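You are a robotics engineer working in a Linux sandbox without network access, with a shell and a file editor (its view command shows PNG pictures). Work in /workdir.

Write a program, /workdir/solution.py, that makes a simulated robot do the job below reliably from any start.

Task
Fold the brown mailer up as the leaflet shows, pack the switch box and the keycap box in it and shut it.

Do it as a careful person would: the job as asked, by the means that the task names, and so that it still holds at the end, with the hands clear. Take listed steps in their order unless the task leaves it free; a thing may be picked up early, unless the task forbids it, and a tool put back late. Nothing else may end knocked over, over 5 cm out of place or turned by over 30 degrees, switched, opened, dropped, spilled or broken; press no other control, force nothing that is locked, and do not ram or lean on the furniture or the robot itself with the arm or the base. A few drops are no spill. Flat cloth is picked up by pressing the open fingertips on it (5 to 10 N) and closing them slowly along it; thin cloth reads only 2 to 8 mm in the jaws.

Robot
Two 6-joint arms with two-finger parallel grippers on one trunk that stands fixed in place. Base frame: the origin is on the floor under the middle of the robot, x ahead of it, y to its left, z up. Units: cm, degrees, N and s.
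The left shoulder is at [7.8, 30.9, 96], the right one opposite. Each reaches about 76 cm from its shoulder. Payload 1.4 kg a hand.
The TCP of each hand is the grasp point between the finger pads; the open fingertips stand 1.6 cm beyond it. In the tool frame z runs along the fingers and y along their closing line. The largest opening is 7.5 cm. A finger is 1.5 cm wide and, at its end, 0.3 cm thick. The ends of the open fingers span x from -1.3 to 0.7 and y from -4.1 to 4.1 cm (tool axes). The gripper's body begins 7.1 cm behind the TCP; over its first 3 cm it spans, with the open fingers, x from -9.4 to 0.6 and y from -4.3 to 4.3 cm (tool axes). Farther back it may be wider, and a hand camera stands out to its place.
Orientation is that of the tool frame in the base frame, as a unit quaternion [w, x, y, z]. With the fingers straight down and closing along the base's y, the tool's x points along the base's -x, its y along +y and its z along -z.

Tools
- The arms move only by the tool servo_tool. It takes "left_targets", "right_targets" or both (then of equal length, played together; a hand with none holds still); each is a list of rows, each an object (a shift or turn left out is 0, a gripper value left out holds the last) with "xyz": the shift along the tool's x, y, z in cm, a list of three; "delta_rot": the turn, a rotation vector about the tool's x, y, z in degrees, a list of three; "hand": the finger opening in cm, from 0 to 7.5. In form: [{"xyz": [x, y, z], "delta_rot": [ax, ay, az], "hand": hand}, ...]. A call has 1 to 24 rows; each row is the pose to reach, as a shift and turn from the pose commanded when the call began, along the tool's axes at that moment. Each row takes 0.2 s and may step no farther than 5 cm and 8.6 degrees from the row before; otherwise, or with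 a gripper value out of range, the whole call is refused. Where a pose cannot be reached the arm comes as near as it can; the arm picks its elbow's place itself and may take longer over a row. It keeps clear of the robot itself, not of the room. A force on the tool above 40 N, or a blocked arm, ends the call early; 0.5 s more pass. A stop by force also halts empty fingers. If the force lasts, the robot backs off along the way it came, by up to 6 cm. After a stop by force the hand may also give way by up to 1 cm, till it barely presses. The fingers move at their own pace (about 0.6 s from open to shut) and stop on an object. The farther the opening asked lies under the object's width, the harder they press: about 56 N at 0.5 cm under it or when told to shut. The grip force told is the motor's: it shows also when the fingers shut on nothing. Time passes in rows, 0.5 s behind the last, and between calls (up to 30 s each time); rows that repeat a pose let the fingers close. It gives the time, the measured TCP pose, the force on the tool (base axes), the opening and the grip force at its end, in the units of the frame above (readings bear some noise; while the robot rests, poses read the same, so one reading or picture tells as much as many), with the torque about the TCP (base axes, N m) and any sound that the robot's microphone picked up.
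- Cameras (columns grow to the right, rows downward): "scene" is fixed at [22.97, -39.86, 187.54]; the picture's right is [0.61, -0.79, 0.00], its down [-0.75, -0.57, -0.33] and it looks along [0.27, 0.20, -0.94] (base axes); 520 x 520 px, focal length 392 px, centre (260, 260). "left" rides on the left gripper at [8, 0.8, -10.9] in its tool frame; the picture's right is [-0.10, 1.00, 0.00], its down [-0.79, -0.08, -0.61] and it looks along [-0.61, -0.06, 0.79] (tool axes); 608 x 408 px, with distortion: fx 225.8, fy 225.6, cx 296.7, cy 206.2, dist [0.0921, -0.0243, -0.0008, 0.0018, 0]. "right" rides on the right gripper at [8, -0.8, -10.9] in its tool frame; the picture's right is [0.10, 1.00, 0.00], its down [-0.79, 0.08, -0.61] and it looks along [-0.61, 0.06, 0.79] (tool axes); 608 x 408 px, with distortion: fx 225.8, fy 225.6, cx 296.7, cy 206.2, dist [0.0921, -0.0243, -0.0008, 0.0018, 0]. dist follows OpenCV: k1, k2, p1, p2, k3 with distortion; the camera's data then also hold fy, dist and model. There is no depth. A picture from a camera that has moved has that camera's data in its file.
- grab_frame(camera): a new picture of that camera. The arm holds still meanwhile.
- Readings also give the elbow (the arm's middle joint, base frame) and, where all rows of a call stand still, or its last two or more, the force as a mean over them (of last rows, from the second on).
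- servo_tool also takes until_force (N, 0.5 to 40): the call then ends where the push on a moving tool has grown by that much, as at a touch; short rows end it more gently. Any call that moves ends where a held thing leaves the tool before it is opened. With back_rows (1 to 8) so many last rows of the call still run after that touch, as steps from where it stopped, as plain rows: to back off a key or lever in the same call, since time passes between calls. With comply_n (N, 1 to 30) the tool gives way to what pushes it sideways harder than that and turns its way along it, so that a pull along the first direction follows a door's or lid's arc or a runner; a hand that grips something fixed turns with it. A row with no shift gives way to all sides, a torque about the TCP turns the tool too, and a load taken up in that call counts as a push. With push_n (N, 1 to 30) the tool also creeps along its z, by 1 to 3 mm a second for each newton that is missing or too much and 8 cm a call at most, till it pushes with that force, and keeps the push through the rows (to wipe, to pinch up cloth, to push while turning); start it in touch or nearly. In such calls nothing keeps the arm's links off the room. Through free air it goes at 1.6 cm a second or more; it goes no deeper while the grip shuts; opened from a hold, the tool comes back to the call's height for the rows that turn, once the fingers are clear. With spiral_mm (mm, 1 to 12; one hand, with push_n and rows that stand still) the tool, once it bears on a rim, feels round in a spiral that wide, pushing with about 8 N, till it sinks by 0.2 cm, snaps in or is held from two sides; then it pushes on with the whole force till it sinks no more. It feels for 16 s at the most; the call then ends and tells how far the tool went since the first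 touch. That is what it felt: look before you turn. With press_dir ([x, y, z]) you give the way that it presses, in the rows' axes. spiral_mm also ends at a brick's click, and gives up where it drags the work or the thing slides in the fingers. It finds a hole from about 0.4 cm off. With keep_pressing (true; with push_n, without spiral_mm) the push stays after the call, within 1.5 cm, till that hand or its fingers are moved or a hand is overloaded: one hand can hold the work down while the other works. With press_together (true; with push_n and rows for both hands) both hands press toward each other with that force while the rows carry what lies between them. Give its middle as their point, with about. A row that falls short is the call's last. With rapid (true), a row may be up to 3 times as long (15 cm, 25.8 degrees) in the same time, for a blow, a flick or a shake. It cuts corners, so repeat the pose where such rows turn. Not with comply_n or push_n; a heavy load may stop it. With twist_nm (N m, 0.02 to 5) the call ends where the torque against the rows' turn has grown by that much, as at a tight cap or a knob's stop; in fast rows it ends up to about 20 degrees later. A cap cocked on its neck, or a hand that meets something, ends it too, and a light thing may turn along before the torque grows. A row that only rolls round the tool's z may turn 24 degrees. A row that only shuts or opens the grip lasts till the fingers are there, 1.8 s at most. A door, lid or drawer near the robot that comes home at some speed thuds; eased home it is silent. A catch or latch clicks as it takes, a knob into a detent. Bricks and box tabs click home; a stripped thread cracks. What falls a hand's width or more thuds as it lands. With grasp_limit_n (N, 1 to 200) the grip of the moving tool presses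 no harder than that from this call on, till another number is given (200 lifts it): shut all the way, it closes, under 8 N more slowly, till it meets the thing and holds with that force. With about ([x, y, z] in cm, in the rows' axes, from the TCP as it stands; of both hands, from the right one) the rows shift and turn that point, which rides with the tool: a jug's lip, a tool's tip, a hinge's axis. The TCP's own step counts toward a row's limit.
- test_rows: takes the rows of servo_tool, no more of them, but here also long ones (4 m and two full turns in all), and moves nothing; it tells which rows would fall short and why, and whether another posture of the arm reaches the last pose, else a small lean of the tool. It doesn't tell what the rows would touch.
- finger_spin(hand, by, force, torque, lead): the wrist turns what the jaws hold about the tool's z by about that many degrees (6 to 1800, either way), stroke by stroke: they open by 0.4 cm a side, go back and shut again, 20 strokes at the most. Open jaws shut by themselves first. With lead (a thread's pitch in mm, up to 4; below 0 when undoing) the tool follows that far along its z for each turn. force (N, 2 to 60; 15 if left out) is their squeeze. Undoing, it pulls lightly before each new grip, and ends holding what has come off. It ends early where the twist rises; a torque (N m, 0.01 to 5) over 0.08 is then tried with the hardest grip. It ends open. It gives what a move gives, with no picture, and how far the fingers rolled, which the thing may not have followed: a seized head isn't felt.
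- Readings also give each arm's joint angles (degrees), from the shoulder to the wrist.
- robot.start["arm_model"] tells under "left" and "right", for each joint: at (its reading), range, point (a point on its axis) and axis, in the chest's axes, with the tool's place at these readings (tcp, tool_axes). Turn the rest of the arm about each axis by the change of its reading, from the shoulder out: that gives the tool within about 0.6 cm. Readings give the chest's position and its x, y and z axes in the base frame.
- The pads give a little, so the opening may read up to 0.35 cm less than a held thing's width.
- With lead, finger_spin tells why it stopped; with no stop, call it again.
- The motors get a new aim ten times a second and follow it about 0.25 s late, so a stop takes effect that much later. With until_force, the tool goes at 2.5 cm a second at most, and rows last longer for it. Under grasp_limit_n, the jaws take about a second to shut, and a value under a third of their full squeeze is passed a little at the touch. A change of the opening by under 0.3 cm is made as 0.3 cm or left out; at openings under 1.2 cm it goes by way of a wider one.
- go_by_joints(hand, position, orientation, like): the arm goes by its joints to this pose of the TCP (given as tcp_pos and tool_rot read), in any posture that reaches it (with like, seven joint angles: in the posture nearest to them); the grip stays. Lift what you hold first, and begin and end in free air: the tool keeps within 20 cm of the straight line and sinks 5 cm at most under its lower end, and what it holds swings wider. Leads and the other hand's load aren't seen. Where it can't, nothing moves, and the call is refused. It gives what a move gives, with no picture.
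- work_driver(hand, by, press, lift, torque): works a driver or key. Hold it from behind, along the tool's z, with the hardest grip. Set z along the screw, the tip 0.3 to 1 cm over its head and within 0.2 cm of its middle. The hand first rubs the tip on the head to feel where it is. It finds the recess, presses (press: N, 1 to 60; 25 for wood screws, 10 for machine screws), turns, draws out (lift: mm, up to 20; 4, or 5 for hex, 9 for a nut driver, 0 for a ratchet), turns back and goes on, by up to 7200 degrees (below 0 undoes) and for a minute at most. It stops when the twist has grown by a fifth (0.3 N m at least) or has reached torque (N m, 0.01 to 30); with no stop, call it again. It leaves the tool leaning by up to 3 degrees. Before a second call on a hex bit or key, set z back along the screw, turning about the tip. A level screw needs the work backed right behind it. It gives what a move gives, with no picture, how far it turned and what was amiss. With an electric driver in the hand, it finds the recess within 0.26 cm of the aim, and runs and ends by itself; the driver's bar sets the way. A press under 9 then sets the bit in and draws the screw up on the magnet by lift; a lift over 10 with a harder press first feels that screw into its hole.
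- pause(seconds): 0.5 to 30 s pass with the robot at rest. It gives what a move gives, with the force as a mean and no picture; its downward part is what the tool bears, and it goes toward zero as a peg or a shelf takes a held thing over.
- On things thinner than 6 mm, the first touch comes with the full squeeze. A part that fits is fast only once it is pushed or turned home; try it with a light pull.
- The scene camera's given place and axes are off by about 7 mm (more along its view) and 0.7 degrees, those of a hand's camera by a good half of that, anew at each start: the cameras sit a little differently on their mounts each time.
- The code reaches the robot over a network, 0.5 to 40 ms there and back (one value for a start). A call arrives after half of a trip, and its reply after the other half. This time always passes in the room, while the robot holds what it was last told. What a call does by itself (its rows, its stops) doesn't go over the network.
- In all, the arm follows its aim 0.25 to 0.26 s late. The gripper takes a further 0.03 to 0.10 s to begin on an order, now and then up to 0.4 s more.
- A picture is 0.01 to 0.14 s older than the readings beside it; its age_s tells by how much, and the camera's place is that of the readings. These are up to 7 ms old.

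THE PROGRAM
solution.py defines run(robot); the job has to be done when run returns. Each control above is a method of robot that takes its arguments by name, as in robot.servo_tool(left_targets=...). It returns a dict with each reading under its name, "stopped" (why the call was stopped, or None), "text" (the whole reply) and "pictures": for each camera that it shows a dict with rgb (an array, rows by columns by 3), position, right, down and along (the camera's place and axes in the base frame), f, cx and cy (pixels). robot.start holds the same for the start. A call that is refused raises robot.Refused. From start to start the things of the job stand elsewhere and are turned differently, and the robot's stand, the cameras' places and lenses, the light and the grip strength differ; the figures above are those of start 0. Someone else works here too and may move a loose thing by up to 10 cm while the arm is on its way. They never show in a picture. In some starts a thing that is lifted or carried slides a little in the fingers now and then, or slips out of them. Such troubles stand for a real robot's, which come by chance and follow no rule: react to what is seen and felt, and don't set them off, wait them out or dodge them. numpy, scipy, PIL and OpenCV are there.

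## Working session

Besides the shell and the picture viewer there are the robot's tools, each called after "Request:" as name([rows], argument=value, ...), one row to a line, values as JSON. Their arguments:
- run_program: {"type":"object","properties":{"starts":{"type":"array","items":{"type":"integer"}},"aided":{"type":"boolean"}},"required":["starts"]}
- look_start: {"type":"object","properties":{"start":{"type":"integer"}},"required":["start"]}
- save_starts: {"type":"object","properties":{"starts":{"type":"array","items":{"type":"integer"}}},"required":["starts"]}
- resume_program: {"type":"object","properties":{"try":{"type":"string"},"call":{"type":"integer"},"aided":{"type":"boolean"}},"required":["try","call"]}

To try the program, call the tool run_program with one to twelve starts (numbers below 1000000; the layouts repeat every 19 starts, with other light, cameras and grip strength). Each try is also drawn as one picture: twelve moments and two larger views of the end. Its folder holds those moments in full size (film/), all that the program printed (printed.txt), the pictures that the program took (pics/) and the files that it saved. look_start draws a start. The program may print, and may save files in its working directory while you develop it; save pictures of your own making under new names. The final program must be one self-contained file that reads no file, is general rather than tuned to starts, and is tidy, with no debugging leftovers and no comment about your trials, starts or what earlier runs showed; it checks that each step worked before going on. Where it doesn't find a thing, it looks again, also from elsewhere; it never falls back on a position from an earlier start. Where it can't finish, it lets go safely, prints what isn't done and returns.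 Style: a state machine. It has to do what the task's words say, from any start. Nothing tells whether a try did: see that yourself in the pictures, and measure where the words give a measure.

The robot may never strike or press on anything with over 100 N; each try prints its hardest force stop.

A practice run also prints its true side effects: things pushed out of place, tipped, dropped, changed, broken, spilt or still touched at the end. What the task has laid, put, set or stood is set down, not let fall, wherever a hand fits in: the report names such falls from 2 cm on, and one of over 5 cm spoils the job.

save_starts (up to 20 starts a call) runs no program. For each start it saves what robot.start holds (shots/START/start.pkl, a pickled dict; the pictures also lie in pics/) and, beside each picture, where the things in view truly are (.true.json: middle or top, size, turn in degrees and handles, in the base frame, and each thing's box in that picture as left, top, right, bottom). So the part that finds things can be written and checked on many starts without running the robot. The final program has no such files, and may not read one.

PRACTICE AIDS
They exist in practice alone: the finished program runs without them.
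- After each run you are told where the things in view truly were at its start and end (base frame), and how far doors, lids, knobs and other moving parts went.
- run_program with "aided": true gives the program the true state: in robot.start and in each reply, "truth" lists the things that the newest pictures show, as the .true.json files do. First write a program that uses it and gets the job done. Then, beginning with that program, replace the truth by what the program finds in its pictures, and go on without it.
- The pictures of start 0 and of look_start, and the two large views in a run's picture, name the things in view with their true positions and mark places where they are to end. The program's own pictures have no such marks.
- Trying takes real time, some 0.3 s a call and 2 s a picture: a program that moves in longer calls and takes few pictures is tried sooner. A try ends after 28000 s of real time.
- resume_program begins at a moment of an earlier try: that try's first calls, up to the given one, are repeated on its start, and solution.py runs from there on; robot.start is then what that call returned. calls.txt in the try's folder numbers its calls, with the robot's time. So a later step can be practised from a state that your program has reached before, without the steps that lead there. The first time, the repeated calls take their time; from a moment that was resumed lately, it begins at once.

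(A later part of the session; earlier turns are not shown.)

```bash
cd /workdir && cat dev/xp2.py
```

```text
import pickle
LOG=open('log.txt','w')
def log(*a): print(*a,file=LOG,flush=True)
np.set_printoptions(suppress=True,linewidth=200)
TN={'front wall':'front','back wall':'back','lid':'lid','tuck flap':'flap'}
for _s,_t in (('left','+'),('right','-')):
    TN.update({f'{_s} outer wall':'outer'+_t,f'{_s} wall top':'top'+_t,f'{_s} inner wall':'inner'+_t,f'{_s} front ear':'front ear'+_t,f'{_s} back ear':'back ear'+_t,f'{_s} lid wing':'wing'+_t})
AB={'front':'F','back':'B','lid':'L','flap':'T'}
for _t in '+-': AB.update({'outer'+_t:'o'+_t,'top'+_t:'t'+_t,'inner'+_t:'i'+_t,'front ear'+_t:'fe'+_t,'back ear'+_t:'be'+_t,'wing'+_t:'w'+_t})
class Spy:
    def __init__(s,r,n=0):
        s.r=r; s.n=n; s.start=r.start; s.Refused=r.Refused; s.T={}; s.note(r.start); s.shown={}
    def note(s,r):
        for t in r.get('truth') or []: s.T[t['name']]=t
    def folds(s): return {TN[n[13:]]:t['now'] for n,t in s.T.items() if n[13:] in TN}
    def tsum(s,full=False):
        t=s.T.get('brown mailer')
        if not t: return ''
        o=f"M{t['centre'][0]},{t['centre'][1]},{t['centre'][2]-74:.1f} {wrap(t['yaw']+90):.0f}"+(f" t{t['tilt']}" if t['tilt'] else '')
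        for k,v in sorted(s.folds().items()):
            if abs(v-s.shown.get(k,0))>1.6 or full and abs(v)>1.6: o+=f" {AB[k]}={v:.0f}"; s.shown[k]=v
        return o
    def __getattr__(s,k):
        f=getattr(s.r,k)
        def g(**a):
            s.n+=1; r=f(**a); s.note(r)
            odd=[l[:150] for l in r['text'].split('\n') if not l.startswith(('left_','right_','time_s','chest','left joints allow','right joints allow','stops so far','taken')) and l]
            if odd: log('  call',s.n,odd)
            return r
        return g
def mkarm(d):
    a=Arm.__new__(Arm); a.__dict__.update(d); a.goal=Aim(**d['goal'])
    a.__dict__.setdefault('anchored',False); a.__dict__.setdefault('effort',np.zeros(6))
    return a
MIR=np.diag([1.,-1,1])
class X:
    """experiment helper in the mailer's frame, mirrored by side"""
    def __init__(s,robot,dq=None,state=None):
        global JOB; JOB=s
        s.spy=Spy(robot); s.side=1; s.box=Mailer(0,0,0); s.mock=type(robot).__name__=='Mock'
        if state:
            st=pickle.loads(state); s.g=Rig.__new__(Rig); s.g.robot=s.spy; s.g.arms={h:mkarm(d) for h,d in st['arms'].items()}; s.g.reply=robot.start; s.spy.n=st['n']
            if 'M' in st: s.box=Mailer(*st['M'][1][:2],np.degrees(np.arctan2(st['M'][0][1,0],st['M'][0][0,0])))
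            else: s.box.__dict__.update(st['box']); s.side=st['side']; s.spy.T={**st['T'],**s.spy.T}
        else:
            s.g=Rig(s.spy)
            for h in HANDS: s.g.arms[h].offset=np.radians(dq[h]); s.g.arms[h].resync(); s.g.anchor(h)
            s.frame(True)
    def save(s,tag):
        pickle.dump({'arms':{h:dict(vars(a),goal=vars(a.goal)) for h,a in s.g.arms.items()},'n':s.spy.n,'box':vars(s.box),'side':s.side,'T':s.spy.T},open(tag+'.st','wb')); log('SAVED',tag,'call',s.spy.n,s.spy.tsum(True))
    def frame(s,force=False):
        if s.mock and not force: return
        t=s.spy.T['brown mailer']; s.box.x,s.box.y=t['centre'][:2]; s.box.yaw=wrap(t['yaw']+90)
        if not s.mock: s.box.fold.update(s.spy.folds())
    def nm(s,n): return n if n in CREASES else n+('+' if s.side>0 else '-')
    def fold(s,n): return s.box.fold[s.nm(n)]
    def ex(s,**k):
        for n,v in k.items(): s.box.fold[s.nm(n.replace('_',' '))]=v
    @property
    def hw(s): return HANDS[s.side<0]
    @property
    def hh(s): return HANDS[s.side>0]
    def W(s,a):
        R,t=s.box.place(); m=np.eye(3)
        if s.side<0: R=R@MIR; m=MIR
        return Aim(R@a.p+t,R@a.R@m,a.grip,R@a.force)
    def L(s,a):
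        R,t=s.box.place(); m=np.eye(3)
        if s.side<0: R=R@MIR; m=MIR
        return Aim(R.T@(a.p-t),R.T@a.R@m,a.grip,R.T@a.force)
    def at(s,who): return s.L(s.g.arms[s.hw if who=='w' else s.hh].goal)
    def mv(s,w=None,h=None,speed=18,settle='',**k):
        P={n:[s.W(a) for a in (p if isinstance(p,list) else [p])] for n,p in ((s.hw,w),(s.hh,h)) if p is not None}
        try: s.g.move(P,speed,**k)
        except Blocked: pass
        for n in P:
            a=s.g.arms[n]; p,R,_=a.fk(a.q_goal+a.offset); e=np.degrees(np.linalg.norm(log_rot(R.T@a.goal.R)))
            if e>3: log('UNREACH',s.spy.n,n,round(e),np.degrees(a.q_goal).round())
        if settle: s.g.settle([n for c,n in (('w',s.hw),('h',s.hh)) if c in settle])
    def park(s,who):
        n=s.hw if who=='w' else s.hh; sg=1 if n=='left' else -1
        try: s.g.move({n:Aim((33,sg*36,96),lean(0,10,0),None)})
        except Blocked: pass
    def st(s,tag='',hands='wh'):
        o=f'{tag} #{s.spy.n}'
        for c,n in (('w',s.hw),('h',s.hh)):
            if c in hands:
                a=s.g.arms[n]; p=s.L(a.pose()).p; f=s.L(Aim(p,np.eye(3),None,a.force)).force
                o+=f" {c}:{p.round(1).tolist()} e{(p-s.L(a.goal).p).round(1).tolist()} F{f.round().astype(int).tolist()}".replace(', ',',')
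        log(o,'' if s.mock else s.spy.tsum())
    def snap(s,*cams):
        for c in cams: s.spy.grab_frame(camera={'w':s.hw,'h':s.hh,'s':'scene'}[c])
DQ18={'left':[0.26,-0.05,0.83,-0.55,2.01,1.95],'right':[-0.17,1.52,-1.62,2.05,1.13,3.12]}
def cs(t): return np.cos(np.radians(t)),np.sin(np.radians(t))
U,V=vec(1,0,0),vec(0,1,0)
def axes(z,y):
    z=unit(z); y=unit(y-np.dot(y,z)*z); return np.column_stack([np.cross(y,z),y,z])
def fing(p,R,g,side=0,f=(0,0,0)): return Aim(vec(*p)-side*g/2*R[:,1],R,g,f)
def turned(a,R,c): return Aim(R@(a.p-c)+c,R@a.R,a.grip,a.force)
def P(th,g,v=-4,r=2.2,f=0,pitch=25):
    c,s=cs(th); return Aim((-5.15-r*c,v,.15+r*s),rot(V,th-90)@lean(90,pitch,90),g,(0,0,-f))
def back_off(a,d,g=None): return Aim(a.p-d*a.R[:,2],a.R,g)
def RL(lat,pitch): return rot(U,-lat)@lean(0,pitch,0)
def carry(x,pose,aim,who='h',n=None):
    b=x.box; a=vec(b.x,b.y,b.yaw); d=vec(*pose)-a; n=n or int(1+abs(d[2])/12); W=[]
    for k in range(1,n+1): b.x,b.y,b.yaw=a+d*k/n; W.append(x.W(aim))
    x.mv(**{who:[x.L(w) for w in W]},speed=8,settle=who)
def tilt(a,ph): return turned(a,rot(U,ph),vec(0,-21,0))
def Wg(b,g=4,out=0):
    n=rot(V,-min(b,90))@UP; ln=np.interp(b,[0,20,90],[52,52,40]); d=vec(0,-cs(ln)[1],-cs(ln)[0])
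    return fing(vec(5.15,12.65+out,.15)+rot(V,-b)@vec(11.9,0,-.15)+2*d,axes(d,-n),g,1)
def Fl(b,out=0):
    n=rot(V,-min(b,80))@UP; ln=np.interp(b,[0,20,90],[52,52,38]); d=vec(0,-cs(ln)[1],-cs(ln)[0]); g=np.interp(b,[90,130],[4,7])
    return fing(vec(5.15,7.3+out,.15)+rot(V,-b)@vec(17.4,0,-.15)+np.interp(b,[9,35,90,130],[2.2,4.2,4.2,3.2])*d,axes(d,-n),g,1)
def on(x,name,u,v,w=0,**fold):
    """point of a panel (given for the + side) in the mirrored box frame"""
    F=x.box.frames(**{x.nm(k.replace('_',' ')):a for k,a in fold.items()}); R,t=F[x.nm(name)]; m=vec(1,x.side,1)
    return (R@(m*vec(u,v,w))+t)*m
EA=[0,30,60,90,120,150]
def Ear(x,which,e,r=3.4,z=2.6,off=.5):
    lat,pit={'back':((48,48,48,48,35,15),(0,5,10,25,42,50)),'front':((10,10,20,25,30,30),(42,40,35,30,25,18))}[which]
    sg=1 if which=='back' else -1
    return Aim(on(x,which+' ear',sg*(5.15+z),8.5+r,-off,**{which+'_ear':e}),RL(np.interp(e,EA,lat),np.interp(e,EA,pit)),0)
def grab_front(x,v=-4):
    x.frame(); F=x.fold('front'); a=P(F,3,v)
    x.mv(h=[a.shifted(9*UP,3),a.shifted(4.5*UP,3)],settle='h'); x.mv(h=[a,P(F,0,v),P(F,0,v),P(F,0,v),P(F,0,v),P(88,0,v)],speed=8); x.ex(front=88)
def ear(x,which,top=150,hold=8):
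    a=Ear(x,which,-12); x.mv(w=[back_off(a,9,0),back_off(a,4,0)],settle='w'); x.mv(w=a,speed=8); x.st('at ear','w')
    for es in ((15,30),(45,60),(75,90),(105,120),(135,top)):
        x.ex(**{which+'_ear':es[-1]}); x.mv(w=[Ear(x,which,e) for e in es],speed=4); x.st(f'e{es[-1]}','w')
    x.snap('w','h'); x.spy.pause(seconds=hold); x.ex(**{which+'_ear':90})
    x.mv(w=[Ear(x,which,e) for e in (135,120,100,80)],speed=8); x.st('back','w'); x.mv(w=back_off(Ear(x,which,80),8)); x.st('off','w')
def Sd(x,o,ph=0,r=4.0,out=0,u=-.7):
    """worker's -v finger on the outside of the inner panel"""
    t=o+ph
    lat=np.interp(t,[0,40,90,180,240],[48,45,30,10,0]); pit=np.interp(t,[0,40,90,130],[5,12,30,38]); g=np.interp(t,[150,180,225,270],[0,5.5,5.5,2.2])
    off=np.interp(t,[0,40,150,180,230],[.8,.45,.35,.1,0])
    p=on(x,'inner',u,15.32+r,-off,outer=o,top=ph/2,inner=ph/2)+out*V
    return fing(p,RL(lat,pit),g,-1)
def push_back(x):
    B=x.fold('back')
    x.mv(w=[Fl(B-14,out=9).shifted(2*UP,4),Fl(B-14,out=6)],settle='w'); x.mv(w=[Fl(B-14),Fl(80),Fl(98)],speed=6); x.st('pushed back','w'); x.ex(back=82)
    x.mv(w=[Fl(78),Fl(78,out=8)],speed=10); x.st('off','w')
def Lp(b,out=0,r=9.): return Aim(vec(5.15,7+out,.15)+rot(V,-b)@vec(r,0,-.8),RL(50,min(0,(b-90)*.4)),0)
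def push_back(x):
    B=x.fold('back')
    x.mv(w=[Lp(B-16,out=9)],settle='w'); x.mv(w=[Lp(B-16),Lp(80),Lp(97)],speed=6); x.st('pushed back','w'); x.ex(back=82)
    x.mv(w=[Lp(72),Lp(72,out=9)],speed=10); x.st('off','w')
def Tp(b,r=19.,g=6,pit=32):
    return fing(vec(5.15,3,.15)+rot(V,-b)@vec(r,0,-.15)+vec(1.,0,0),rot(V,-pit)@lean(-90,22,-90),g,1)
def push_back(x):
    B=x.fold('back')+.7*x.fold('lid'); a=Tp(B-10)
    x.mv(w=[back_off(Tp(B+8,r=21),3,6),a],settle='w'); x.mv(w=[Tp(b) for b in (B,(B+100)/2,100)],speed=6); x.snap('w'); x.st('pushed back','w'); x.ex(back=82)
    x.mv(w=[Tp(82),back_off(Tp(82),5)],speed=10); x.snap('w'); x.st('off','w')
def Tp(b,out=0):
    R=RL(48,18); return Aim(vec(5.15,7.3+out,.15)+rot(V,-b)@vec(18.8,0,-.15)+4*R[:,2]-.65*R[:,0],R,0)
def push_back(x):
    B=x.fold('back')+.7*x.fold('lid')
    x.mv(w=[Tp(B-8,out=7)],settle='w'); x.mv(w=[Tp(B-8),Tp(85),Tp(104)],speed=6); x.snap('w'); x.st('pushed back','w'); x.ex(back=82)
    x.mv(w=[Tp(80),Tp(80,out=7)],speed=10); x.snap('w'); x.st('off','w')
def Cl(g,z=.45,f=0): return Aim((.7,-8.55,z),RL(0,36),g,(0,0,-f))
def side_wall(x,PH,ph=6):
    x.mv(h=tilt(PH,ph),speed=5,settle='h'); x.st('tilted','h')
    a=Aim((0,23.5,1.3),RL(48,5),0)
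    x.mv(w=[Aim((0,26,14),RL(48,5),0),a.shifted(2*UP)],settle='w'); x.mv(w=[a,a.shifted(-4.3*V)],speed=4); x.snap('w'); x.st('under')
    x.mv(h=PH,speed=4,settle='h'); x.st('lowered'); x.frame()
    for os in ((15,30,45),(60,75,90)):
        x.ex(outer=os[-1]); x.mv(w=[Sd(x,o) for o in os],speed=5); x.st(f'o{os[-1]}','w')
    x.save('i')
    for ps in ((20,40,60),(75,90),(105,120),(135,150),(165,180)):
        x.ex(top=ps[-1]/2,inner=ps[-1]/2); x.mv(w=[Sd(x,90,p) for p in ps],speed=4); x.snap('h'); x.st(f'p{ps[-1]}','w')
    R=RL(0,38); x.mv(w=[Aim((-.7,8.5,2.0),R,0)]*5); x.snap('h'); x.st('squeezed','w'); log(x.g.arms[x.hw].gap)
    x.mv(w=[Aim((-.7,8.5,2.4),R,4)]*4); x.snap('h'); x.st('open','w'); x.save('j')
def Sd(x,o,ph=0,out=0,u=-.7):
    t=o+ph; r=np.interp(t,[90,180,250],[4,4.3,4.7])
    lat=np.interp(t,[0,40,90,180,240],[48,45,30,10,0]); pit=np.interp(t,[0,40,90,130],[5,12,30,38]); g=np.interp(t,[150,180,215,255],[0,5.5,5.5,3.2])
    off=np.interp(t,[0,40,150,180,230],[.8,.45,.35,.1,0]); f=np.interp(t,[0,20,90,105],[0,1.2,1.5,3])
    p=on(x,'inner',u,15.32+r,-off,outer=o,top=min(.8*ph,88),inner=ph-min(.8*ph,88))+out*V
    return fing(p,RL(lat,pit),g,-1,f*vec(0,-cs(t)[1],cs(t)[0]))
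def roll(x):
    for ps in ((20,40,60),(75,90),(105,120),(135,150),(162,)):
        x.ex(top=ps[-1]/2,inner=ps[-1]/2); x.mv(w=[Sd(x,90,p) for p in ps],speed=4); x.snap('h'); x.st(f'p{ps[-1]}','w')
    R=RL(0,38); x.mv(w=[Aim((-.7,8.3,1.3),R,2.6,(0,0,-2))]*2); x.snap('h'); x.st('down','w')
    x.mv(w=[Aim((-.7,8.5,1.3),R,0)]*5); x.snap('h'); x.st('squeezed','w'); log(x.g.arms[x.hw].gap)
    x.mv(w=[Aim((-.7,8.5,1.6),R,4)]*4); x.snap('h'); x.st('open','w'); x.save('j')
def Sd(x,o,ph=0,out=0,u=-.7):
    t=o+ph; r=np.interp(t,[90,130,200,227,247],[3.8,3.2,3.2,4,5.1])
    lat=np.interp(t,[0,40,90,180,220],[48,45,30,5,0]); pit=np.interp(t,[0,40,90,130],[5,12,30,38]); g=np.interp(t,[135,175,215,247],[0,7,7,4])
    off=np.interp(t,[0,40,150,180,230],[.8,.45,.35,.1,0]); f=np.interp(t,[0,20,90,105,200,247],[0,1.2,1.5,2.8,3.2,2.5])
    p=on(x,'inner',u,15.32+r,-off,outer=o,top=min(.8*ph,88),inner=ph-min(.8*ph,88))+out*V
    return fing(p,RL(lat,pit),g,-1,f*vec(0,-cs(t)[1],cs(t)[0]))
def roll(x):
    for ps in ((20,40,60),(75,90),(105,120),(137,),(147,157)):
        x.ex(top=ps[-1]/2,inner=ps[-1]/2); x.mv(w=[Sd(x,90,p) for p in ps],speed=4); x.snap('h'); x.st(f'p{ps[-1]}','w')
    R=RL(0,38)
    x.mv(w=[Aim((-.7,8.4,1.2),R,2.2)]*2+[Aim((-.7,8.5,1.2),R,0)]*5); x.snap('h'); x.st('squeezed','w'); log(x.g.arms[x.hw].gap)
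    x.mv(w=[Aim((-.7,8.5,1.6),R,4)]*4); x.snap('h'); x.st('open','w'); x.save('j')
def latch(x):
    R=RL(0,38)
    def A(z,g,f=0): return Aim((-.4,8.5,z),R,g,(0,0,-f))
    for g in (1.0,1.05,.9,1.1):
        x.mv(w=[A(1.9,2.2)]*2+[A(1.9,g)]*5); c='click' in x.g.reply['text']; x.st(f'sq {x.g.arms[x.hw].gap}','w')
        if not c: x.mv(w=A(.5,None,6),speed=2); c='click' in x.g.reply['text']; x.st('drag','w')
        x.mv(w=[A(1.,2.5)]*3); x.snap('h')
        if c: break
    x.st('latched','w')
def side_wall(x,PH,ph=8):
    x.mv(h=tilt(PH,ph),speed=5,settle='h'); x.st('tilted','h')
    a=Aim((0,23.5,1.3),RL(48,5),0)
    x.mv(w=[Aim((0,26,14),RL(48,5),0),a.shifted(2*UP)],settle='w'); x.mv(w=[a,a.shifted(-4.3*V)],speed=4); x.snap('w'); x.st('under')
    x.mv(h=PH,speed=4,settle='h'); x.st('lowered'); x.frame()
    for os in ((15,30,45),(60,75,90)):
        x.ex(outer=os[-1]); x.mv(w=[Sd(x,o) for o in os],speed=5); x.st(f'o{os[-1]}','w')
    x.save('i')
    for ps in ((20,40,60),(75,90),(105,120),(137,),(147,157)):
        x.ex(top=ps[-1]/2,inner=ps[-1]/2); x.mv(w=[Sd(x,90,p) for p in ps],speed=4); x.snap('h'); x.st(f'p{ps[-1]}','w')
    latch(x); x.save('j')
def fresh(x,who):
    n=x.hw if who=='w' else x.hh; x.g.arms[n].anchored=False; x.g.anchor(n)
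def Wn(x,w,a=5.5,r=3.8,L=8,f=None):
    lat,pit=np.interp(w,EA,(50,50,50,48,35,15)),np.interp(w,EA,(5,8,12,25,42,50)); f=np.interp(w,[0,20,120],[0,2,5]) if f is None else f
    return Aim(on(x,'wing',11+a,7.75+r,-.55,wing=w,lid=L),RL(lat,pit),0,-f*vec(cs(w)[0],cs(w)[1],0))
def wing(x,top=120):
    a=Wn(x,-20); x.mv(w=[Aim((2,22,17),a.R,0),back_off(a,5,0)],settle='w'); x.mv(w=a,speed=8); x.st('at wing','w')
    for es in ((0,15,30),(45,60),(75,90),(100,top)):
        x.ex(wing=es[-1]); x.mv(w=[Wn(x,e) for e in es],speed=4); x.snap('h'); x.st(f'w{es[-1]}','w')
    x.ex(wing=60); x.mv(w=[Wn(x,e,f=0) for e in (100,80,60,45)],speed=8); x.mv(w=back_off(Wn(x,45,f=0),6)); x.snap('h'); x.st('off','w')
def Wl(g,z=1.,f=2,u=-1.2): return Aim((u,-8.5,z),RL(0,42),g,(0,0,-f))
def hold_wall(x):
    a=Wl(3.5,1.5,0); x.mv(h=[back_off(a,13,3.5),back_off(a,8,3.5)],settle='h'); x.mv(h=[a,Wl(3.5,1,0)],speed=8); x.mv(h=[Wl(0)]*4); x.st('holding','h')
def let_go(x,who):
    a=x.at(who); x.mv(**{who:[a.shifted(0*UP,3.5)]*3+[back_off(a,10,3.5)]}); fresh(x,who)
def Fp(x,T,g,L=8,p=60,f=0):
    return Aim(on(x,'flap',20.93+2.3,4.3,.15,flap=T,lid=L),rot(V,-T-L+2)@lean(-90,p,-90),g,(f,0,0))
def flap(x,top=120):
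    L=x.fold('lid'); a=Fp(x,0,4,L); x.mv(w=[back_off(a,14,4),back_off(a,7,4)],settle='w'); x.mv(w=a,speed=8); x.mv(w=[Fp(x,0,0,L)]*4); x.st('flap pinched','w')
    for ts in ((15,30),(45,60),(75,90),(100,top)):
        x.ex(flap=ts[-1]); x.mv(w=[Fp(x,t,0,f=min(t/30,3)) for t in ts],speed=4); x.snap('h'); x.st(f'T{ts[-1]}','w')
    x.ex(flap=65); x.mv(w=[Fp(x,t,0) for t in (100,80,65)]+[Fp(x,65,3)]*3+[back_off(Fp(x,65,3),8)],speed=8); x.snap('h'); x.st('off','w')
def Fp(x,T,g,L=8,p=68,f=0):
    return Aim(on(x,'flap',20.93+2.3,4.6,.15,flap=T,lid=L),rot(V,-T-L+2)@lean(-90,p,-90),g,(f,0,0))
def flap(x,top=106):
    L=x.fold('lid'); a=Fp(x,0,4,L); x.mv(w=[back_off(a,14,4),back_off(a,7,4)],settle='w'); x.mv(w=a,speed=8); x.mv(w=[Fp(x,0,0,L)]*4); x.st('flap pinched','w')
    l=lambda t: np.interp(t,[0,60],[L,-20])
    for ts in ((15,30),(45,60),(75,90),(top,)):
        x.ex(flap=ts[-1],lid=l(ts[-1])); x.mv(w=[Fp(x,t,0,l(t),f=min(t/20,4.5)) for t in ts],speed=4); x.snap('h'); x.st(f'T{ts[-1]}','w')
    x.ex(flap=55,lid=3); x.mv(w=[Fp(x,80,0,-10),Fp(x,55,0,3)]+[Fp(x,55,3,3)]*3+[back_off(Fp(x,55,3,3),8)],speed=8); x.snap('h'); x.st('off','w')
def push(x,w=None,h=None,most=6,n=2,who='wh',speed=4):
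    x.mv(w=w,h=h,speed=speed); A=[x.g.arms[nm] for c,nm in (('w',x.hw),('h',x.hh)) if c in who and (c=='h' or w is not None)]
    for k in range(n):
        off=[a for a in A if np.linalg.norm(a.miss())>.25]
        if not off: break
        for a in off: a.strain(most)
        try: x.g.move({a.name:a.goal for a in off})
        except Blocked: pass
def relax(x,who='wh'):
    for c,nm in (('w',x.hw),('h',x.hh)):
        if c in who: x.g.arms[nm].effort=np.zeros(6)
def Wn(x,w,a=5.5,r=4.1,L=12,f=None):
    lat,pit=np.interp(w,EA,(50,50,50,48,38,15)),np.interp(w,EA,(3,5,10,22,38,50)); f=np.interp(w,[0,15,120],[0,3,7]) if f is None else f
    return Aim(on(x,'wing',11+a,7.75+r,-.5,wing=w,lid=L),RL(lat,pit),0,-f*vec(cs(w)[0],cs(w)[1],0))
def wing(x,top=120):
    a=Wn(x,-25); x.mv(w=[Aim((2,22,17),a.R,0),back_off(a,5,0)],settle='w'); x.mv(w=a,speed=8); x.st('at wing','w')
    for es in ((0,15,25),(40,),(55,),(70,),(85,),(100,),(top,)):
        x.ex(wing=es[-1]); push(x,w=[Wn(x,e,L=np.interp(e,[0,25,60,110],[10,18,16,6])) for e in es],who='w',n=1); x.snap('h'); x.st(f'w{es[-1]}')
    relax(x); x.ex(wing=60); x.mv(w=[Wn(x,e,f=0,L=8) for e in (100,80,60,45)],speed=8); x.mv(w=back_off(Wn(x,45,f=0),6)); x.snap('h'); x.st('off','w')
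def Wl(g,z=2.,f=0,u=-1.5): return Aim((u,-8.5,z),RL(0,45),g,(0,0,-f))
def hold_wall(x):
    x.mv(h=[Wl(3.5,11,u=-3),Wl(3.5,7.5,u=-2)],settle='h'); x.mv(h=[Wl(3.5,3.2)],speed=8); x.mv(h=[Wl(0,3.2)]*4+[Wl(0,3.2,3)]); x.st('holding','h')
def let_go(x,who):
    a=x.at(who); x.mv(**{who:[a.shifted(0*UP,3.5)]*3+[a.shifted(vec(-1,0,7),3.5),a.shifted(vec(-4,0,10),3.5)]}); fresh(x,who)
def Wp(x,w,g,L=0,p=52,a=4.6,d=1.9,f=0):
    return Aim(on(x,'wing',11+a,7.75+d,.15,wing=w,lid=L),rot(V,-L+1)@lean(w-90,p,w-90),g,(f,0,0))
def wing(x,top=110):
    L=x.fold('lid'); a=Wp(x,0,4,L); x.mv(w=[back_off(a,13,4),back_off(a,6,4)],settle='w'); x.mv(w=a,speed=8); x.mv(w=[Wp(x,0,0,L)]*4); x.st('wing pinched','w')
    for es in ((15,30),(45,60),(75,90),(100,top)):
        x.ex(wing=es[-1],lid=0); x.mv(w=[Wp(x,e,0) for e in es],speed=4); x.snap('h'); x.st(f'w{es[-1]}')
    x.ex(wing=60); x.mv(w=[Wp(x,e,0) for e in (100,80,60)]+[Wp(x,60,3)]*3+[back_off(Wp(x,60,3),8)],speed=8); x.snap('h'); x.st('off','w')
def flap(x,top=100):
    L=x.fold('lid'); a=Fp(x,0,4,L); x.mv(w=[back_off(a,14,4),back_off(a,7,4)],settle='w'); x.mv(w=a,speed=8); x.mv(w=[Fp(x,0,0,L)]*4); x.st('flap pinched','w')
    l=lambda t: np.interp(t,[0,50],[L,-12])
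    for ts in ((15,30),(45,60),(75,90),(top,)):
        x.ex(flap=ts[-1],lid=l(ts[-1])); x.mv(w=[Fp(x,t,0,l(t),f=min(t/20,4.5)) for t in ts],speed=4); x.snap('h'); x.st(f'T{ts[-1]}','w')
    x.ex(flap=50,lid=1); x.mv(w=[Fp(x,75,0,-6),Fp(x,50,0,1)]+[Fp(x,50,3,1)]*3+[back_off(Fp(x,50,3,1),8)],speed=8); x.snap('h'); x.st('off','w')
def mir(a): return Aim(a.p@MIR,MIR@a.R@MIR,a.grip,a.force@MIR)
def Wq(x,w,L,a=6.6,d=3.0,f=None):
    f=np.interp(w,[55,60,100],[0,1.5,7]) if f is None else f
    n=rot(V,-L)@vec(cs(w)[0],cs(w)[1],0)
    return Aim(on(x,'wing',11+a,7.75+d,-.35,wing=w,lid=L),RL(55,10),0,-f*n)
def both(x,A,**k): push(x,w=A,h=[mir(a) for a in A],**k)
def wings_in(x):
    a=Wq(x,35,0); A=[Aim((0,20,16),a.R,0),back_off(a,4,0),a]; x.mv(w=A,h=[mir(a) for a in A],settle='wh'); x.st('at wings')
    for w in (55,70,85,98):
        x.ex(wing=w); both(x,[Wq(x,w,0)],n=1); x.snap('s','w'); x.st(f'w{w}')
    x.save('n')
    for L in (12,24,36,46,54):
        x.ex(lid=L); both(x,[Wq(x,98,L)],n=1); x.snap('s','w'); x.st(f'L{L}')
    relax(x); A=[Wq(x,90,54,f=0).shifted(.5*V),Wq(x,90,54,f=0).shifted(vec(0,6,3))]; x.mv(w=A,h=[mir(a) for a in A],speed=8); x.snap('s','w'); x.st('off'); x.spy.pause(seconds=10); x.snap('s','w'); x.st('later'); x.save('o')
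def Sq(x,v,g,f=0,back=.7,p=65,L=0):
    R=rot(V,-L+1)@lean(-90,p,-90); return fing(on(x,'lid',11+5.6,v,.15-back,lid=L),R,g,1,(0,-f,0))
def squash(x):
    a=Sq(x,13,3.9); x.mv(w=[back_off(a,6,3.9),a],settle='w'); x.st('beside','w')
    for v,f,w in ((9.5,1,60),(8,5,88),(6.5,5,115),(5,3,135)):
        x.ex(wing=w); push(x,w=[Sq(x,v,3.9,f)],who='w',n=1); x.snap('h'); x.st(f'v{v}')
    relax(x); x.ex(wing=170); x.mv(w=[Sq(x,4.5,g,0,.3) for g in (3,2,1,0,0,0,0)]); x.snap('h','w'); x.st('squashed'); log(x.g.arms[x.hw].gap)
    x.mv(w=[Sq(x,4.5,g,0,.6) for g in (1.5,3,4.5,6,7,7)]); x.ex(wing=95); x.mv(w=Sq(x,13,7)); x.snap('h','w'); x.st('off','w'); x.spy.pause(seconds=20); x.snap('w'); x.spy.shown={}; x.st('later','w')
def Wl(g,z=2.,f=0,u=-2.2): return Aim((u,-8.5,z),RL(0,48),g,(0,0,-f))
def hold_wall(x):
    x.mv(h=[Wl(3.5,11,u=-5),Wl(3.5,8,u=-3.5)],settle='h'); x.mv(h=[Wl(3.5,4.2)],speed=8); x.mv(h=[Wl(0,4.2)]*4+[Wl(0,4.2,3)]); x.st('holding','h')
def let_go(x,who):
    a=x.at(who); x.mv(**{who:[a.shifted(0*UP,3.5)]*3+[a.shifted(vec(-2,0,5),3.5),a.shifted(vec(-6,0,9),3.5)]}); fresh(x,who)
def Cs(x,L,T,rf=3.9,rl=3.9,g=None,v=2.,f=0,pit=None):
    a=on(x,'flap',20.93+rf,v,0,lid=L,flap=T); b=on(x,'lid',20.93-rl,v,0,lid=L); d=b-a
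    pit=max(np.degrees(np.arctan2(d[2],d[0])),np.interp(L,[5,45],[5,-12])) if pit is None else pit
    return fing(a,rot(V,-pit)@lean(-90,42,-90),min(np.linalg.norm(d),7.4) if g is None else g,-1,(0,0,-f))
def shut(x):
    L,T=x.fold('lid'),x.fold('flap'); a=Cs(x,L,T,g=7.4); x.mv(w=[a.shifted(vec(0,6,5),7.4),a.shifted(1.5*UP)],settle='w'); x.st('above','w')
    for L,T,f in ((20,48,1),(35,53,2),(45,60,2),(46,75,2),(46,90,2),(48,108,2),(57,108,3),(65,106,3)):
        x.ex(lid=L,flap=T); x.mv(w=Cs(x,L,T,f=f),speed=3); x.mv(w=[Cs(x,L,T,f=f)]*2); x.snap('h'); x.st(f'L{L} T{T} g{x.g.arms[x.hw].gap}','w')
    x.save('r')
    for L,g,pit,f in ((70,6,22,5),(78,7.4,12,8),(90,7.4,0,10)):
        x.ex(lid=L,flap=95); x.mv(w=fing(on(x,'lid',17.,2,0,lid=L),rot(V,-pit)@lean(-90,42,-90),g,1,(0,0,-f)),speed=2); x.snap('h'); x.st(f'L{L}','w')
    x.mv(w=x.at('w').shifted(8*UP)); x.snap('h'); x.st('off','w'); x.spy.pause(seconds=30); x.snap('h','w'); x.spy.shown={}; x.st('later','w')
def Cs(x,L,T,pit,rf=3.1,g=None,v=1.5,f=0,slack=0):
    a=on(x,'flap',20.93+rf,v,0,lid=L,flap=T); b=on(x,'lid',20.93,v,0,lid=L); n=vec(cs(L)[0],0,cs(L)[1]); y=vec(cs(pit)[0],0,cs(pit)[1])
    return fing(a,rot(V,-pit)@lean(-90,42,-90),min((b-a)@n/(y@n)+slack,7.4) if g is None else g,-1,(0,0,-f))
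def shut(x):
    L,T=x.fold('lid'),x.fold('flap'); a=Cs(x,L,T,15,g=5).shifted(.25*U,5); x.mv(w=[a.shifted(vec(-2,6,3),5),a.shifted(1.*UP)],settle='w'); x.st('above','w')
    for L,T,pit,g,f in ((4,62,12,5,1),(12,70,8,5.5,2),(22,72,2,6,2),(34,72,-4,6,2),(44,74,-6,None,2),(45,90,0,None,2),(47,108,10,None,2),(57,108,20,None,3),(66,106,28,None,3)):
        a=Cs(x,L,T,pit,g=g,f=f); x.ex(lid=L,flap=T); x.mv(w=a,speed=3); x.mv(w=[a]*2); x.snap('h'); x.st(f'L{L} T{T} g{x.g.arms[x.hw].gap}','w')
    x.save('r')
    for L,g,pit,f in ((70,5.5,22,5),(78,7.4,12,8),(90,7.4,0,10)):
        x.ex(lid=L,flap=95); x.mv(w=fing(on(x,'lid',17.8,1.5,0,lid=L),rot(V,-pit)@lean(-90,42,-90),g,1,(0,0,-f)),speed=2); x.snap('h'); x.st(f'L{L}','w')
    x.mv(w=x.at('w').shifted(8*UP)); x.snap('h'); x.st('off','w'); x.spy.pause(seconds=30); x.snap('h','w'); x.spy.shown={}; x.st('later','w')
def Cb(x,L,T,a_,rf=3.4,v=1.5):
    a=on(x,'flap',20.93+rf,v,0,lid=L,flap=T); d=on(x,'lid',11+a_,v,0,lid=L)-a
    return fing(a,rot(V,-np.degrees(np.arctan2(d[2],d[0])))@lean(-90,42,-90),min(np.linalg.norm(d),7.4),-1)
def shut(x):
    L,T=x.fold('lid'),x.fold('flap'); a=Cs(x,L,T,15,3.4,g=7.4).shifted(.25*U,7.4); x.mv(w=[a.shifted(vec(-2,6,3),7.4),a.shifted(1.*UP)],settle='w'); x.st('above','w')
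    for L,T,pit,f in ((4,60,15,1),(12,67,10,1.5),(22,70,2,1.5),(32,72,-6,1)):
        a=Cs(x,L,T,pit,3.4,g=7.4,f=f); x.ex(lid=L,flap=T); push(x,w=[a],who='w',n=1); x.snap('h'); x.st(f'L{L} T{T}','w')
    for L,T,a_ in ((37,82,4.6),(40,92,4),(42,102,3.7),(45,113,3.7),(55,113,5),(65,112,6.3)):
        a=Cb(x,L,T,a_); x.ex(lid=L,flap=T); push(x,w=[a],who='w',n=2,speed=3); x.snap('h'); x.st(f'L{L} T{T} g{x.g.arms[x.hw].gap}','w')
    x.save('r')
    for L,g,pit,f in ((71,5.5,18,2),(79,7.4,8,5),(90,7.4,0,8)):
        x.ex(lid=L,flap=95); push(x,w=[fing(on(x,'lid',17.5,1.5,0,lid=L),rot(V,-pit)@lean(-90,42,-90),g,1,(0,0,-f))],who='w',speed=2); x.snap('h'); x.st(f'L{L}','w')
    relax(x); x.mv(w=x.at('w').shifted(8*UP)); x.snap('h'); x.st('off','w'); x.spy.pause(seconds=30); x.snap('h','w'); x.spy.shown={}; x.st('later','w')
def peel(x,N=4,top=60,lat=8,pit=5,which='front',speed=4):
    uu=-7.3 if which=='front' else 7.3
    R=RL(lat,pit); g=4.5
    def E(th,out=0,z=0,n=0,t=0,down=0):
        c,s=cs(th); return fing((uu,8.5+(4.8+out)*c+.15*s,.15+(4.8+out)*s-.15*c+z),R,g,1,(0,-n*c-t*s,-n*s+t*c-down))
    x.mv(w=[E(0,1,8),E(0,.8,1.2)],settle='w'); x.mv(w=[E(0,.8),E(0,.8,down=1.5)],speed=2); x.st('down','w')
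    x.mv(w=[E(0,0,n=1,down=1.5),E(0,0,n=N,down=1.5)],speed=1.5); x.st('in','w')
    for ths in ((0,5,10),(20,30),(40,50),(top,)):
        x.ex(**{which+'_ear':ths[-1]}); x.mv(w=[E(t,n=N,t=min(t/15,1.2)) for t in ths],speed=speed); x.st(f'th{ths[-1]}','w')
    x.ex(**{which+'_ear':20}); x.mv(w=[E(top,0),E(top,2,2)],speed=8); x.st('off','w'); x.snap('w')
```

```bash
cd /workdir && for f in j1 j2 j3 f3 f8 h1 h2 h3 h5 h6 h7; do echo "#### $f"; cat dev/$f.py; done; cat dev/hand.py; cat dev/see; cat dev/mont.py
```

```text
#### j1
def peel(x,N=4,top=60,lat=8,pit=5,which='front',speed=4):
    uu=-7.3 if which=='front' else 7.3
    R=RL(lat,pit); g=4.5
    def E(th,out=0,z=0,n=0,t=0,down=0):
        c,s=cs(th); return fing((uu,8.5+(4.8+out)*c+.15*s,.15+(4.8+out)*s-.15*c+z),R,g,1,(0,-n*c-t*s,-n*s+t*c-down))
    x.mv(w=[E(0,1,8),E(0,.8,1.2)],settle='w'); x.mv(w=[E(0,.8),E(0,.8,down=1.5)],speed=2); x.st('down','w')
    x.mv(w=[E(0,0,n=1,down=1.5),E(0,0,n=N,down=1.5)],speed=1.5); x.st('in','w')
    for ths in ((0,5,10),(20,30),(40,50),(top,)):
        x.ex(**{which+'_ear':ths[-1]}); x.mv(w=[E(t,n=N,t=min(t/15,1.2)) for t in ths],speed=speed); x.st(f'th{ths[-1]}','w')
    x.ex(**{which+'_ear':20}); x.mv(w=[E(top,0),E(top,2,2)],speed=8); x.st('off','w'); x.snap('w')
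def run(robot):
    x=X(robot,DQ18); x.side=-1
    RH=RL(-15,14); H=vec(-3,-3,.35)
    x.mv(h=[Aim(H+10*UP,RH,0),Aim(H+1.5*UP,RH,0)],settle='h'); x.mv(h=[Aim(H,RH),Aim(H,RH,None,(0,0,-12))],speed=2); x.st('holding'); x.save('a')
    peel(x); x.save('b')
#### j2
def Eh(x,th,e,g,p0=42,r=2.2,f=0,dn=0):
    return Aim(on(x,'front ear',-7.4,8.5+r,.15-dn,front_ear=e,front=th),rot(V,th)@RL(90-e,p0),g,(0,0,-f))
def Pw(th,g,v=3,f=0,hand=None):
    c,s=cs(th); return Aim((-5.15-2.2*c,v,.15+2.2*s),rot(V,(hand or th)-90)@lean(-90,25,-90),g,(0,0,-f))
def run(robot):
    x=X(robot,state=STATE); x.frame(); x.ex(front_ear=26)
    R=RL(46,40); a=fing((-7.4,11.2,.75),R,3.5,1)
    x.mv(w=[a.shifted(vec(0,4,6),3.5),a.shifted(vec(0,3.5,.2))],settle='w'); x.mv(w=a,speed=5); x.st('under','w'); x.snap('w')
    x.mv(w=[Eh(x,0,42,0)]*5); x.st('pinched','w'); log(x.g.arms[x.hw].gap); x.ex(front_ear=42)
    for ts in ((15,30),(45,),(58,),(68,)):
        x.ex(front=ts[-1]); x.mv(w=[Eh(x,t,42,0,f=min(t/15,2)) for t in ts],speed=4); x.st(f'F{ts[-1]}')
    x.ex(front=33); x.mv(w=[Eh(x,50,42,0),Eh(x,33,42,0)]+[Eh(x,33,42,3)]*3+[back_off(Eh(x,33,42,3),6)],speed=8); x.st('off'); x.snap('w'); x.ex(front_ear=20)
    a=x.at('h'); x.mv(h=[a.shifted(UP),a.shifted(9*UP)]); x.park('h'); x.frame(); x.save('c')
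    a=Pw(36,3.5,hand=45); x.mv(w=[back_off(a,9,3.5),back_off(a,5,3.5)],settle='w'); x.mv(w=a,speed=6); x.mv(w=[Pw(45,0)]*4); x.st('wall','w'); x.ex(front=45)
    x.mv(w=[Pw(60,0,f=2),Pw(75,0,f=2)],speed=5); x.ex(front=75); x.st('75','w')
    carry(x,(45,0,-43),Pw(60,0),'w'); x.st('turned','w')
    for t in (75,100,120,135,146): x.ex(front=t); x.mv(w=Pw(t,0,f=3),speed=4); x.st(f'F{t}','w')
    x.ex(front=90); x.mv(w=[Pw(t,0,f=1) for t in (120,90)]+[Pw(90,3)]*3,speed=4); x.st('back','w'); x.save('d')
#### j3
def Bh(x,th,g,e=None,p0=-32,r=2.8,f=0):
    e=np.interp(th,[0,45,80,120],[55,22,0,-15]) if e is None else e
    return Aim(on(x,'back ear',8.6,8.5+r,.15,back_ear=e,back=th),rot(V,-th)@RL(90-e,p0),g,(0,0,-f))
def run(robot):
    x=X(robot,state=STATE); x.frame(); x.ex(front=75,front_ear=6)
    a=x.at('w'); x.mv(w=[a.shifted(7*UP),Aim((0,18,12),RL(8,5),4.5)]); fresh(x,'w'); fresh(x,'h')
    RH=RL(-15,14); H=vec(1.5,-3,.35)
    x.mv(h=[Aim(H+12*UP,RH,0),Aim(H+1.5*UP,RH,0)],settle='h'); x.mv(h=[Aim(H,RH),Aim(H,RH,None,(0,0,-12))],speed=2); x.st('holding'); 
    peel(x,which='back',top=65); x.ex(back_ear=28); x.frame(); x.save('e')
    R=RL(42,-20); a=fing((8.6,11.2,.75),R,3.,1)
    x.mv(w=[a.shifted(vec(0,4,6),3),a.shifted(vec(0,3.5,.2))],settle='w'); x.mv(w=a,speed=5); x.st('under','w')
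    x.ex(back_ear=55); x.mv(w=[Bh(x,0,2.5)],speed=5); x.mv(w=[Bh(x,0,0)]*4); x.st('pinched','w'); log(x.g.arms[x.hw].gap)
    a=x.at('h'); x.mv(h=[a.shifted(UP),a.shifted(12*UP)]); x.park('h')
    for ts in ((15,30),(45,60),(75,90),(105,120),(135,),(146,)):
        x.ex(back=ts[-1],back_ear=np.interp(ts[-1],[0,45,80,120],[55,22,0,-15])); x.mv(w=[Bh(x,t,0,f=min(t/10,3)) for t in ts],speed=4); x.st(f'B{ts[-1]}','w')
    x.snap('s'); x.spy.pause(seconds=12); x.st('held','w')
    x.ex(back=85,back_ear=0); x.mv(w=[Bh(x,t,0,f=1) for t in (125,105,85)],speed=5); x.st('back','w')
    carry(x,(45,0,0),Bh(x,85,0),'w'); x.st('turned','w')
    x.mv(w=[Bh(x,85,3)]*3+[back_off(Bh(x,85,3),7)]); x.spy.shown={}; x.st('off','w'); x.save('f')
#### f3
def run(robot):
    x=X(robot,state=STATE); x.ex(back=82,lid=9,front=84)
    x.mv(w=Aim((2,22,22),RL(30,10),0))
    a=x.at('h'); x.mv(h=[a.shifted(UP),a.shifted(11*UP,3)])
    grab_front(x,-4.5); x.st('pinched','h')
    carry(x,(45,0,0),P(88,0,-4.5)); x.st('carried','h'); x.frame(); x.save('e')
    ear(x,'back'); x.frame(); ear(x,'front'); x.snap('w','h'); x.save('f')
#### f8
def run(robot):
    x=X(robot,state=STATE); x.ex(back=66,lid=8,front=88,back_ear=80,front_ear=80); x.frame(); x.side=-1
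    a=Cl(3.5,1.8).shifted(-.4*V,3.5)
    x.mv(h=[back_off(a,9,3.5),back_off(a,6,3.5)],settle='h'); x.mv(h=a,speed=8); x.mv(h=[Cl(2.5).shifted(-.3*V,2.5),Cl(2.5).shifted(-.3*V,2.5,(0,0,-3))],speed=2); x.mv(h=[Cl(0,f=4)]*4); x.st('clamp')
    w=x.at('w'); x.mv(w=[w.shifted(0*UP,3)]*3+[back_off(w,8,3),Aim((-2,17,18),RL(40,20),0)]); x.st('let go'); x.g.anchor('right'); x.frame()
    ear(x,'back',152,.5); x.frame(); ear(x,'front',155,.5); x.frame(); x.save('g')
    B=x.fold('back')+.7*x.fold('lid')
    x.mv(w=[Aim((-2,17,18),RL(40,20),0),Tp(B-8,out=7)],settle='w'); x.mv(w=Tp(B-8),h=[Cl(1.6,f=6)]*5,speed=6); x.mv(w=[Tp(85),Tp(100)],speed=6); x.snap('w'); x.st('pushed back'); x.ex(back=90)
    x.mv(h=[Cl(0,f=4)]*5); x.snap('h'); x.st('clamped'); log(x.g.arms['left'].gap,x.g.reply['left_grip_force'])
    x.mv(w=[Tp(84),Tp(84,out=7),Aim((2,22,14),RL(48,10),0)],speed=10); x.st('off'); x.frame(); x.save('h')
    side_wall(x,Cl(0,f=3),8)
#### h1
def run(robot):
    x=X(robot,state=STATE); x.frame(); R=RL(0,38)
    def A(z,g,f=0,v=8.5,RR=R): return Aim((-.4,v,z),RR,g,(0,0,-f))
    def s(t): x.snap('h'); x.spy.shown={k:v for k,v in x.spy.shown.items() if k[:3] not in('top','inn','out')}; x.st(t+f' g{x.g.arms["right"].gap}','w')
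    x.mv(w=[A(2.2,4),A(2.2,2),A(2.2,1.3),A(2.2,1.3),A(2.2,1.3)]); s('1.3')
    x.mv(w=[A(.8,1.3,1)],speed=2); s('down')
    x.mv(w=[A(.8,1.0,1)]*5); s('1.0')
    x.mv(w=[A(.5,1.0,5)],speed=2); s('down')
    x.mv(w=[A(1.2,4)]*3); s('open')
    x.mv(w=[A(8,4),A(9,4,v=4,RR=RL(0,10))]); x.snap('w')
    x.mv(w=[A(9,4,v=2,RR=RL(-30,0))]); x.snap('w')
#### h2
def run(robot):
    x=X(robot,state=STATE); x.frame(); latch(x); x.side=1; x.frame()
    PH=Cl(0,z=1.,f=2); x.mv(h=[PH]*5); x.st('pinched','h')
    w=x.at('w'); x.mv(w=[w.shifted(0*UP,3.5)]*3+[back_off(w,8,3.5),Aim((-2,20,16),RL(40,20),0)]); x.st('let go'); x.g.anchor('left'); x.frame(); x.save('h')
    side_wall(x,PH)
#### h3
def run(robot):
    x=X(robot,state=STATE); x.ex(lid=8,back=88,front=88); x.frame(); let_go(x,'w'); wing(x); x.save('k')
    x.mv(w=Aim((-6,14,14),RL(10,40),3.5)); x.side=-1; x.frame(); hold_wall(x); let_go(x,'w'); x.frame(); wing(x); x.save('l'); x.frame(); flap(x); x.save('m')
#### h5
def run(robot):
    x=X(robot,state=STATE); x.frame(); fresh(x,'w'); squash(x); x.save('p')
#### h6
def run(robot):
    x=X(robot,state=STATE); x.ex(wing=92); x.frame(); x.mv(w=Aim((-8,14,14),RL(10,45),3.5)); x.side=1; hold_wall(x); let_go(x,'w'); x.frame(); squash(x); x.frame(); flap(x); let_go(x,'h')
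    x.mv(h=Aim((2,-22,12),lean(90,50,90),7)); fresh(x,'w'); x.frame(); x.save('q'); shut(x)
#### h7
def run(robot):
    x=X(robot,state=STATE); x.frame(); shut(x)
import numpy as np
from scipy.spatial import cKDTree
def _grid(f,na,nb):
    a,b=np.meshgrid(np.linspace(0,1,na),np.linspace(0,1,nb)); return np.stack(f(a.ravel(),b.ravel()),-1)
H=[0,2.5,4,5.2,6.3,7,8]; XL=[-.5,-2.7,-4,-5,-7,-9.4,-9.4]; TH=[.3,.7,1.1,1.7,2.3,2.5,2.5]
def _finger():
    P=[]
    for h in np.arange(0,8.01,.4):
        xl,t=np.interp(h,H,XL),np.interp(h,H,TH)
        for x in np.linspace(xl,.6,int((.6-xl)/.5)+2):
            for y in np.linspace(0,t,int(t/.8)+2): P.append((x,y,-h))
    return np.array(P)
def _box(lo,hi,s=.7):
    G=np.stack(np.meshgrid(*[np.linspace(a,b,int((b-a)/s)+2) for a,b in zip(lo,hi)]),-1).reshape(-1,3)
    return G[((G==lo)|(G==hi)).any(1)]
def cyl(a,b,r):
    d=(b-a)/np.linalg.norm(b-a); e=np.cross(d,(.3,.5,.81)); e/=np.linalg.norm(e); f=np.cross(d,e)
    t,w=np.meshgrid(np.linspace(0,1,int(np.linalg.norm(b-a)/.9)+2),np.linspace(0,6.283,20)); t,w=t.ravel()[:,None],w.ravel()[:,None]
    return a+t*(b-a)+r*(np.cos(w)*e+np.sin(w)*f)
FING=_finger()
BODY=np.vstack([_box((-9.6,-4.6,-10.5),(.6,4.6,-8)),_box((-9.6,-1.5,-12.5),(-7.3,1.5,-10.5)),cyl(np.array([-4.45,0,-10.5]),np.array([-4.45,0,-24]),2.9)])
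def cam(s): return np.vstack([_box((-1.6,-.5+.4*s,-13.5),(7,.5+.4*s,-12.5)),_box((6.4,-1.2+.8*s,-14.2),(9.4,1.2+.8*s,-11.2))])
def handpts(name,p,R,g):
    L=np.vstack([FING+(0,g/2,0),FING*(1,-1,1)-(0,g/2,0),BODY,cam(1 if name=='left' else -1)])
    return L@R.T+p
def gap(A,B): return cKDTree(A).query(B,distance_upper_bound=12)[0].min()
#!/bin/bash
cd /workdir; R=$(ls -d runs/* | tail -1); cut -c1-220 $R/log.txt | tail -${3:-60}; python3 dev/mont.py ${2:-3} ${4:-1} $(ls $R/pics/*.png | grep -v 000_ | tail -${1:-6})
import sys,cv2,numpy as np
def mont(files,cols=2,scale=1,out='/workdir/tmp/a.png'):
    ims=[cv2.imread(f) if isinstance(f,str) else f for f in files]
    ims=[cv2.resize(i,None,fx=scale,fy=scale,interpolation=cv2.INTER_CUBIC if scale>1 else cv2.INTER_AREA) for i in ims]
    for i,f in zip(ims,files):
        if isinstance(f,str): cv2.putText(i,f.split('/')[-1][:-4],(4,14),0,.5,(0,255,255),1)
    h=max(i.shape[0] for i in ims); w=max(i.shape[1] for i in ims); R=-(-len(ims)//cols)
    W=np.zeros((h*R,w*cols,3),'u1')
    for k,i in enumerate(ims): W[h*(k//cols):h*(k//cols)+i.shape[0],w*(k%cols):w*(k%cols)+i.shape[1]]=i
    cv2.imwrite(out,W)
if __name__=='__main__': mont(sys.argv[3:],int(sys.argv[1]),float(sys.argv[2]))
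```

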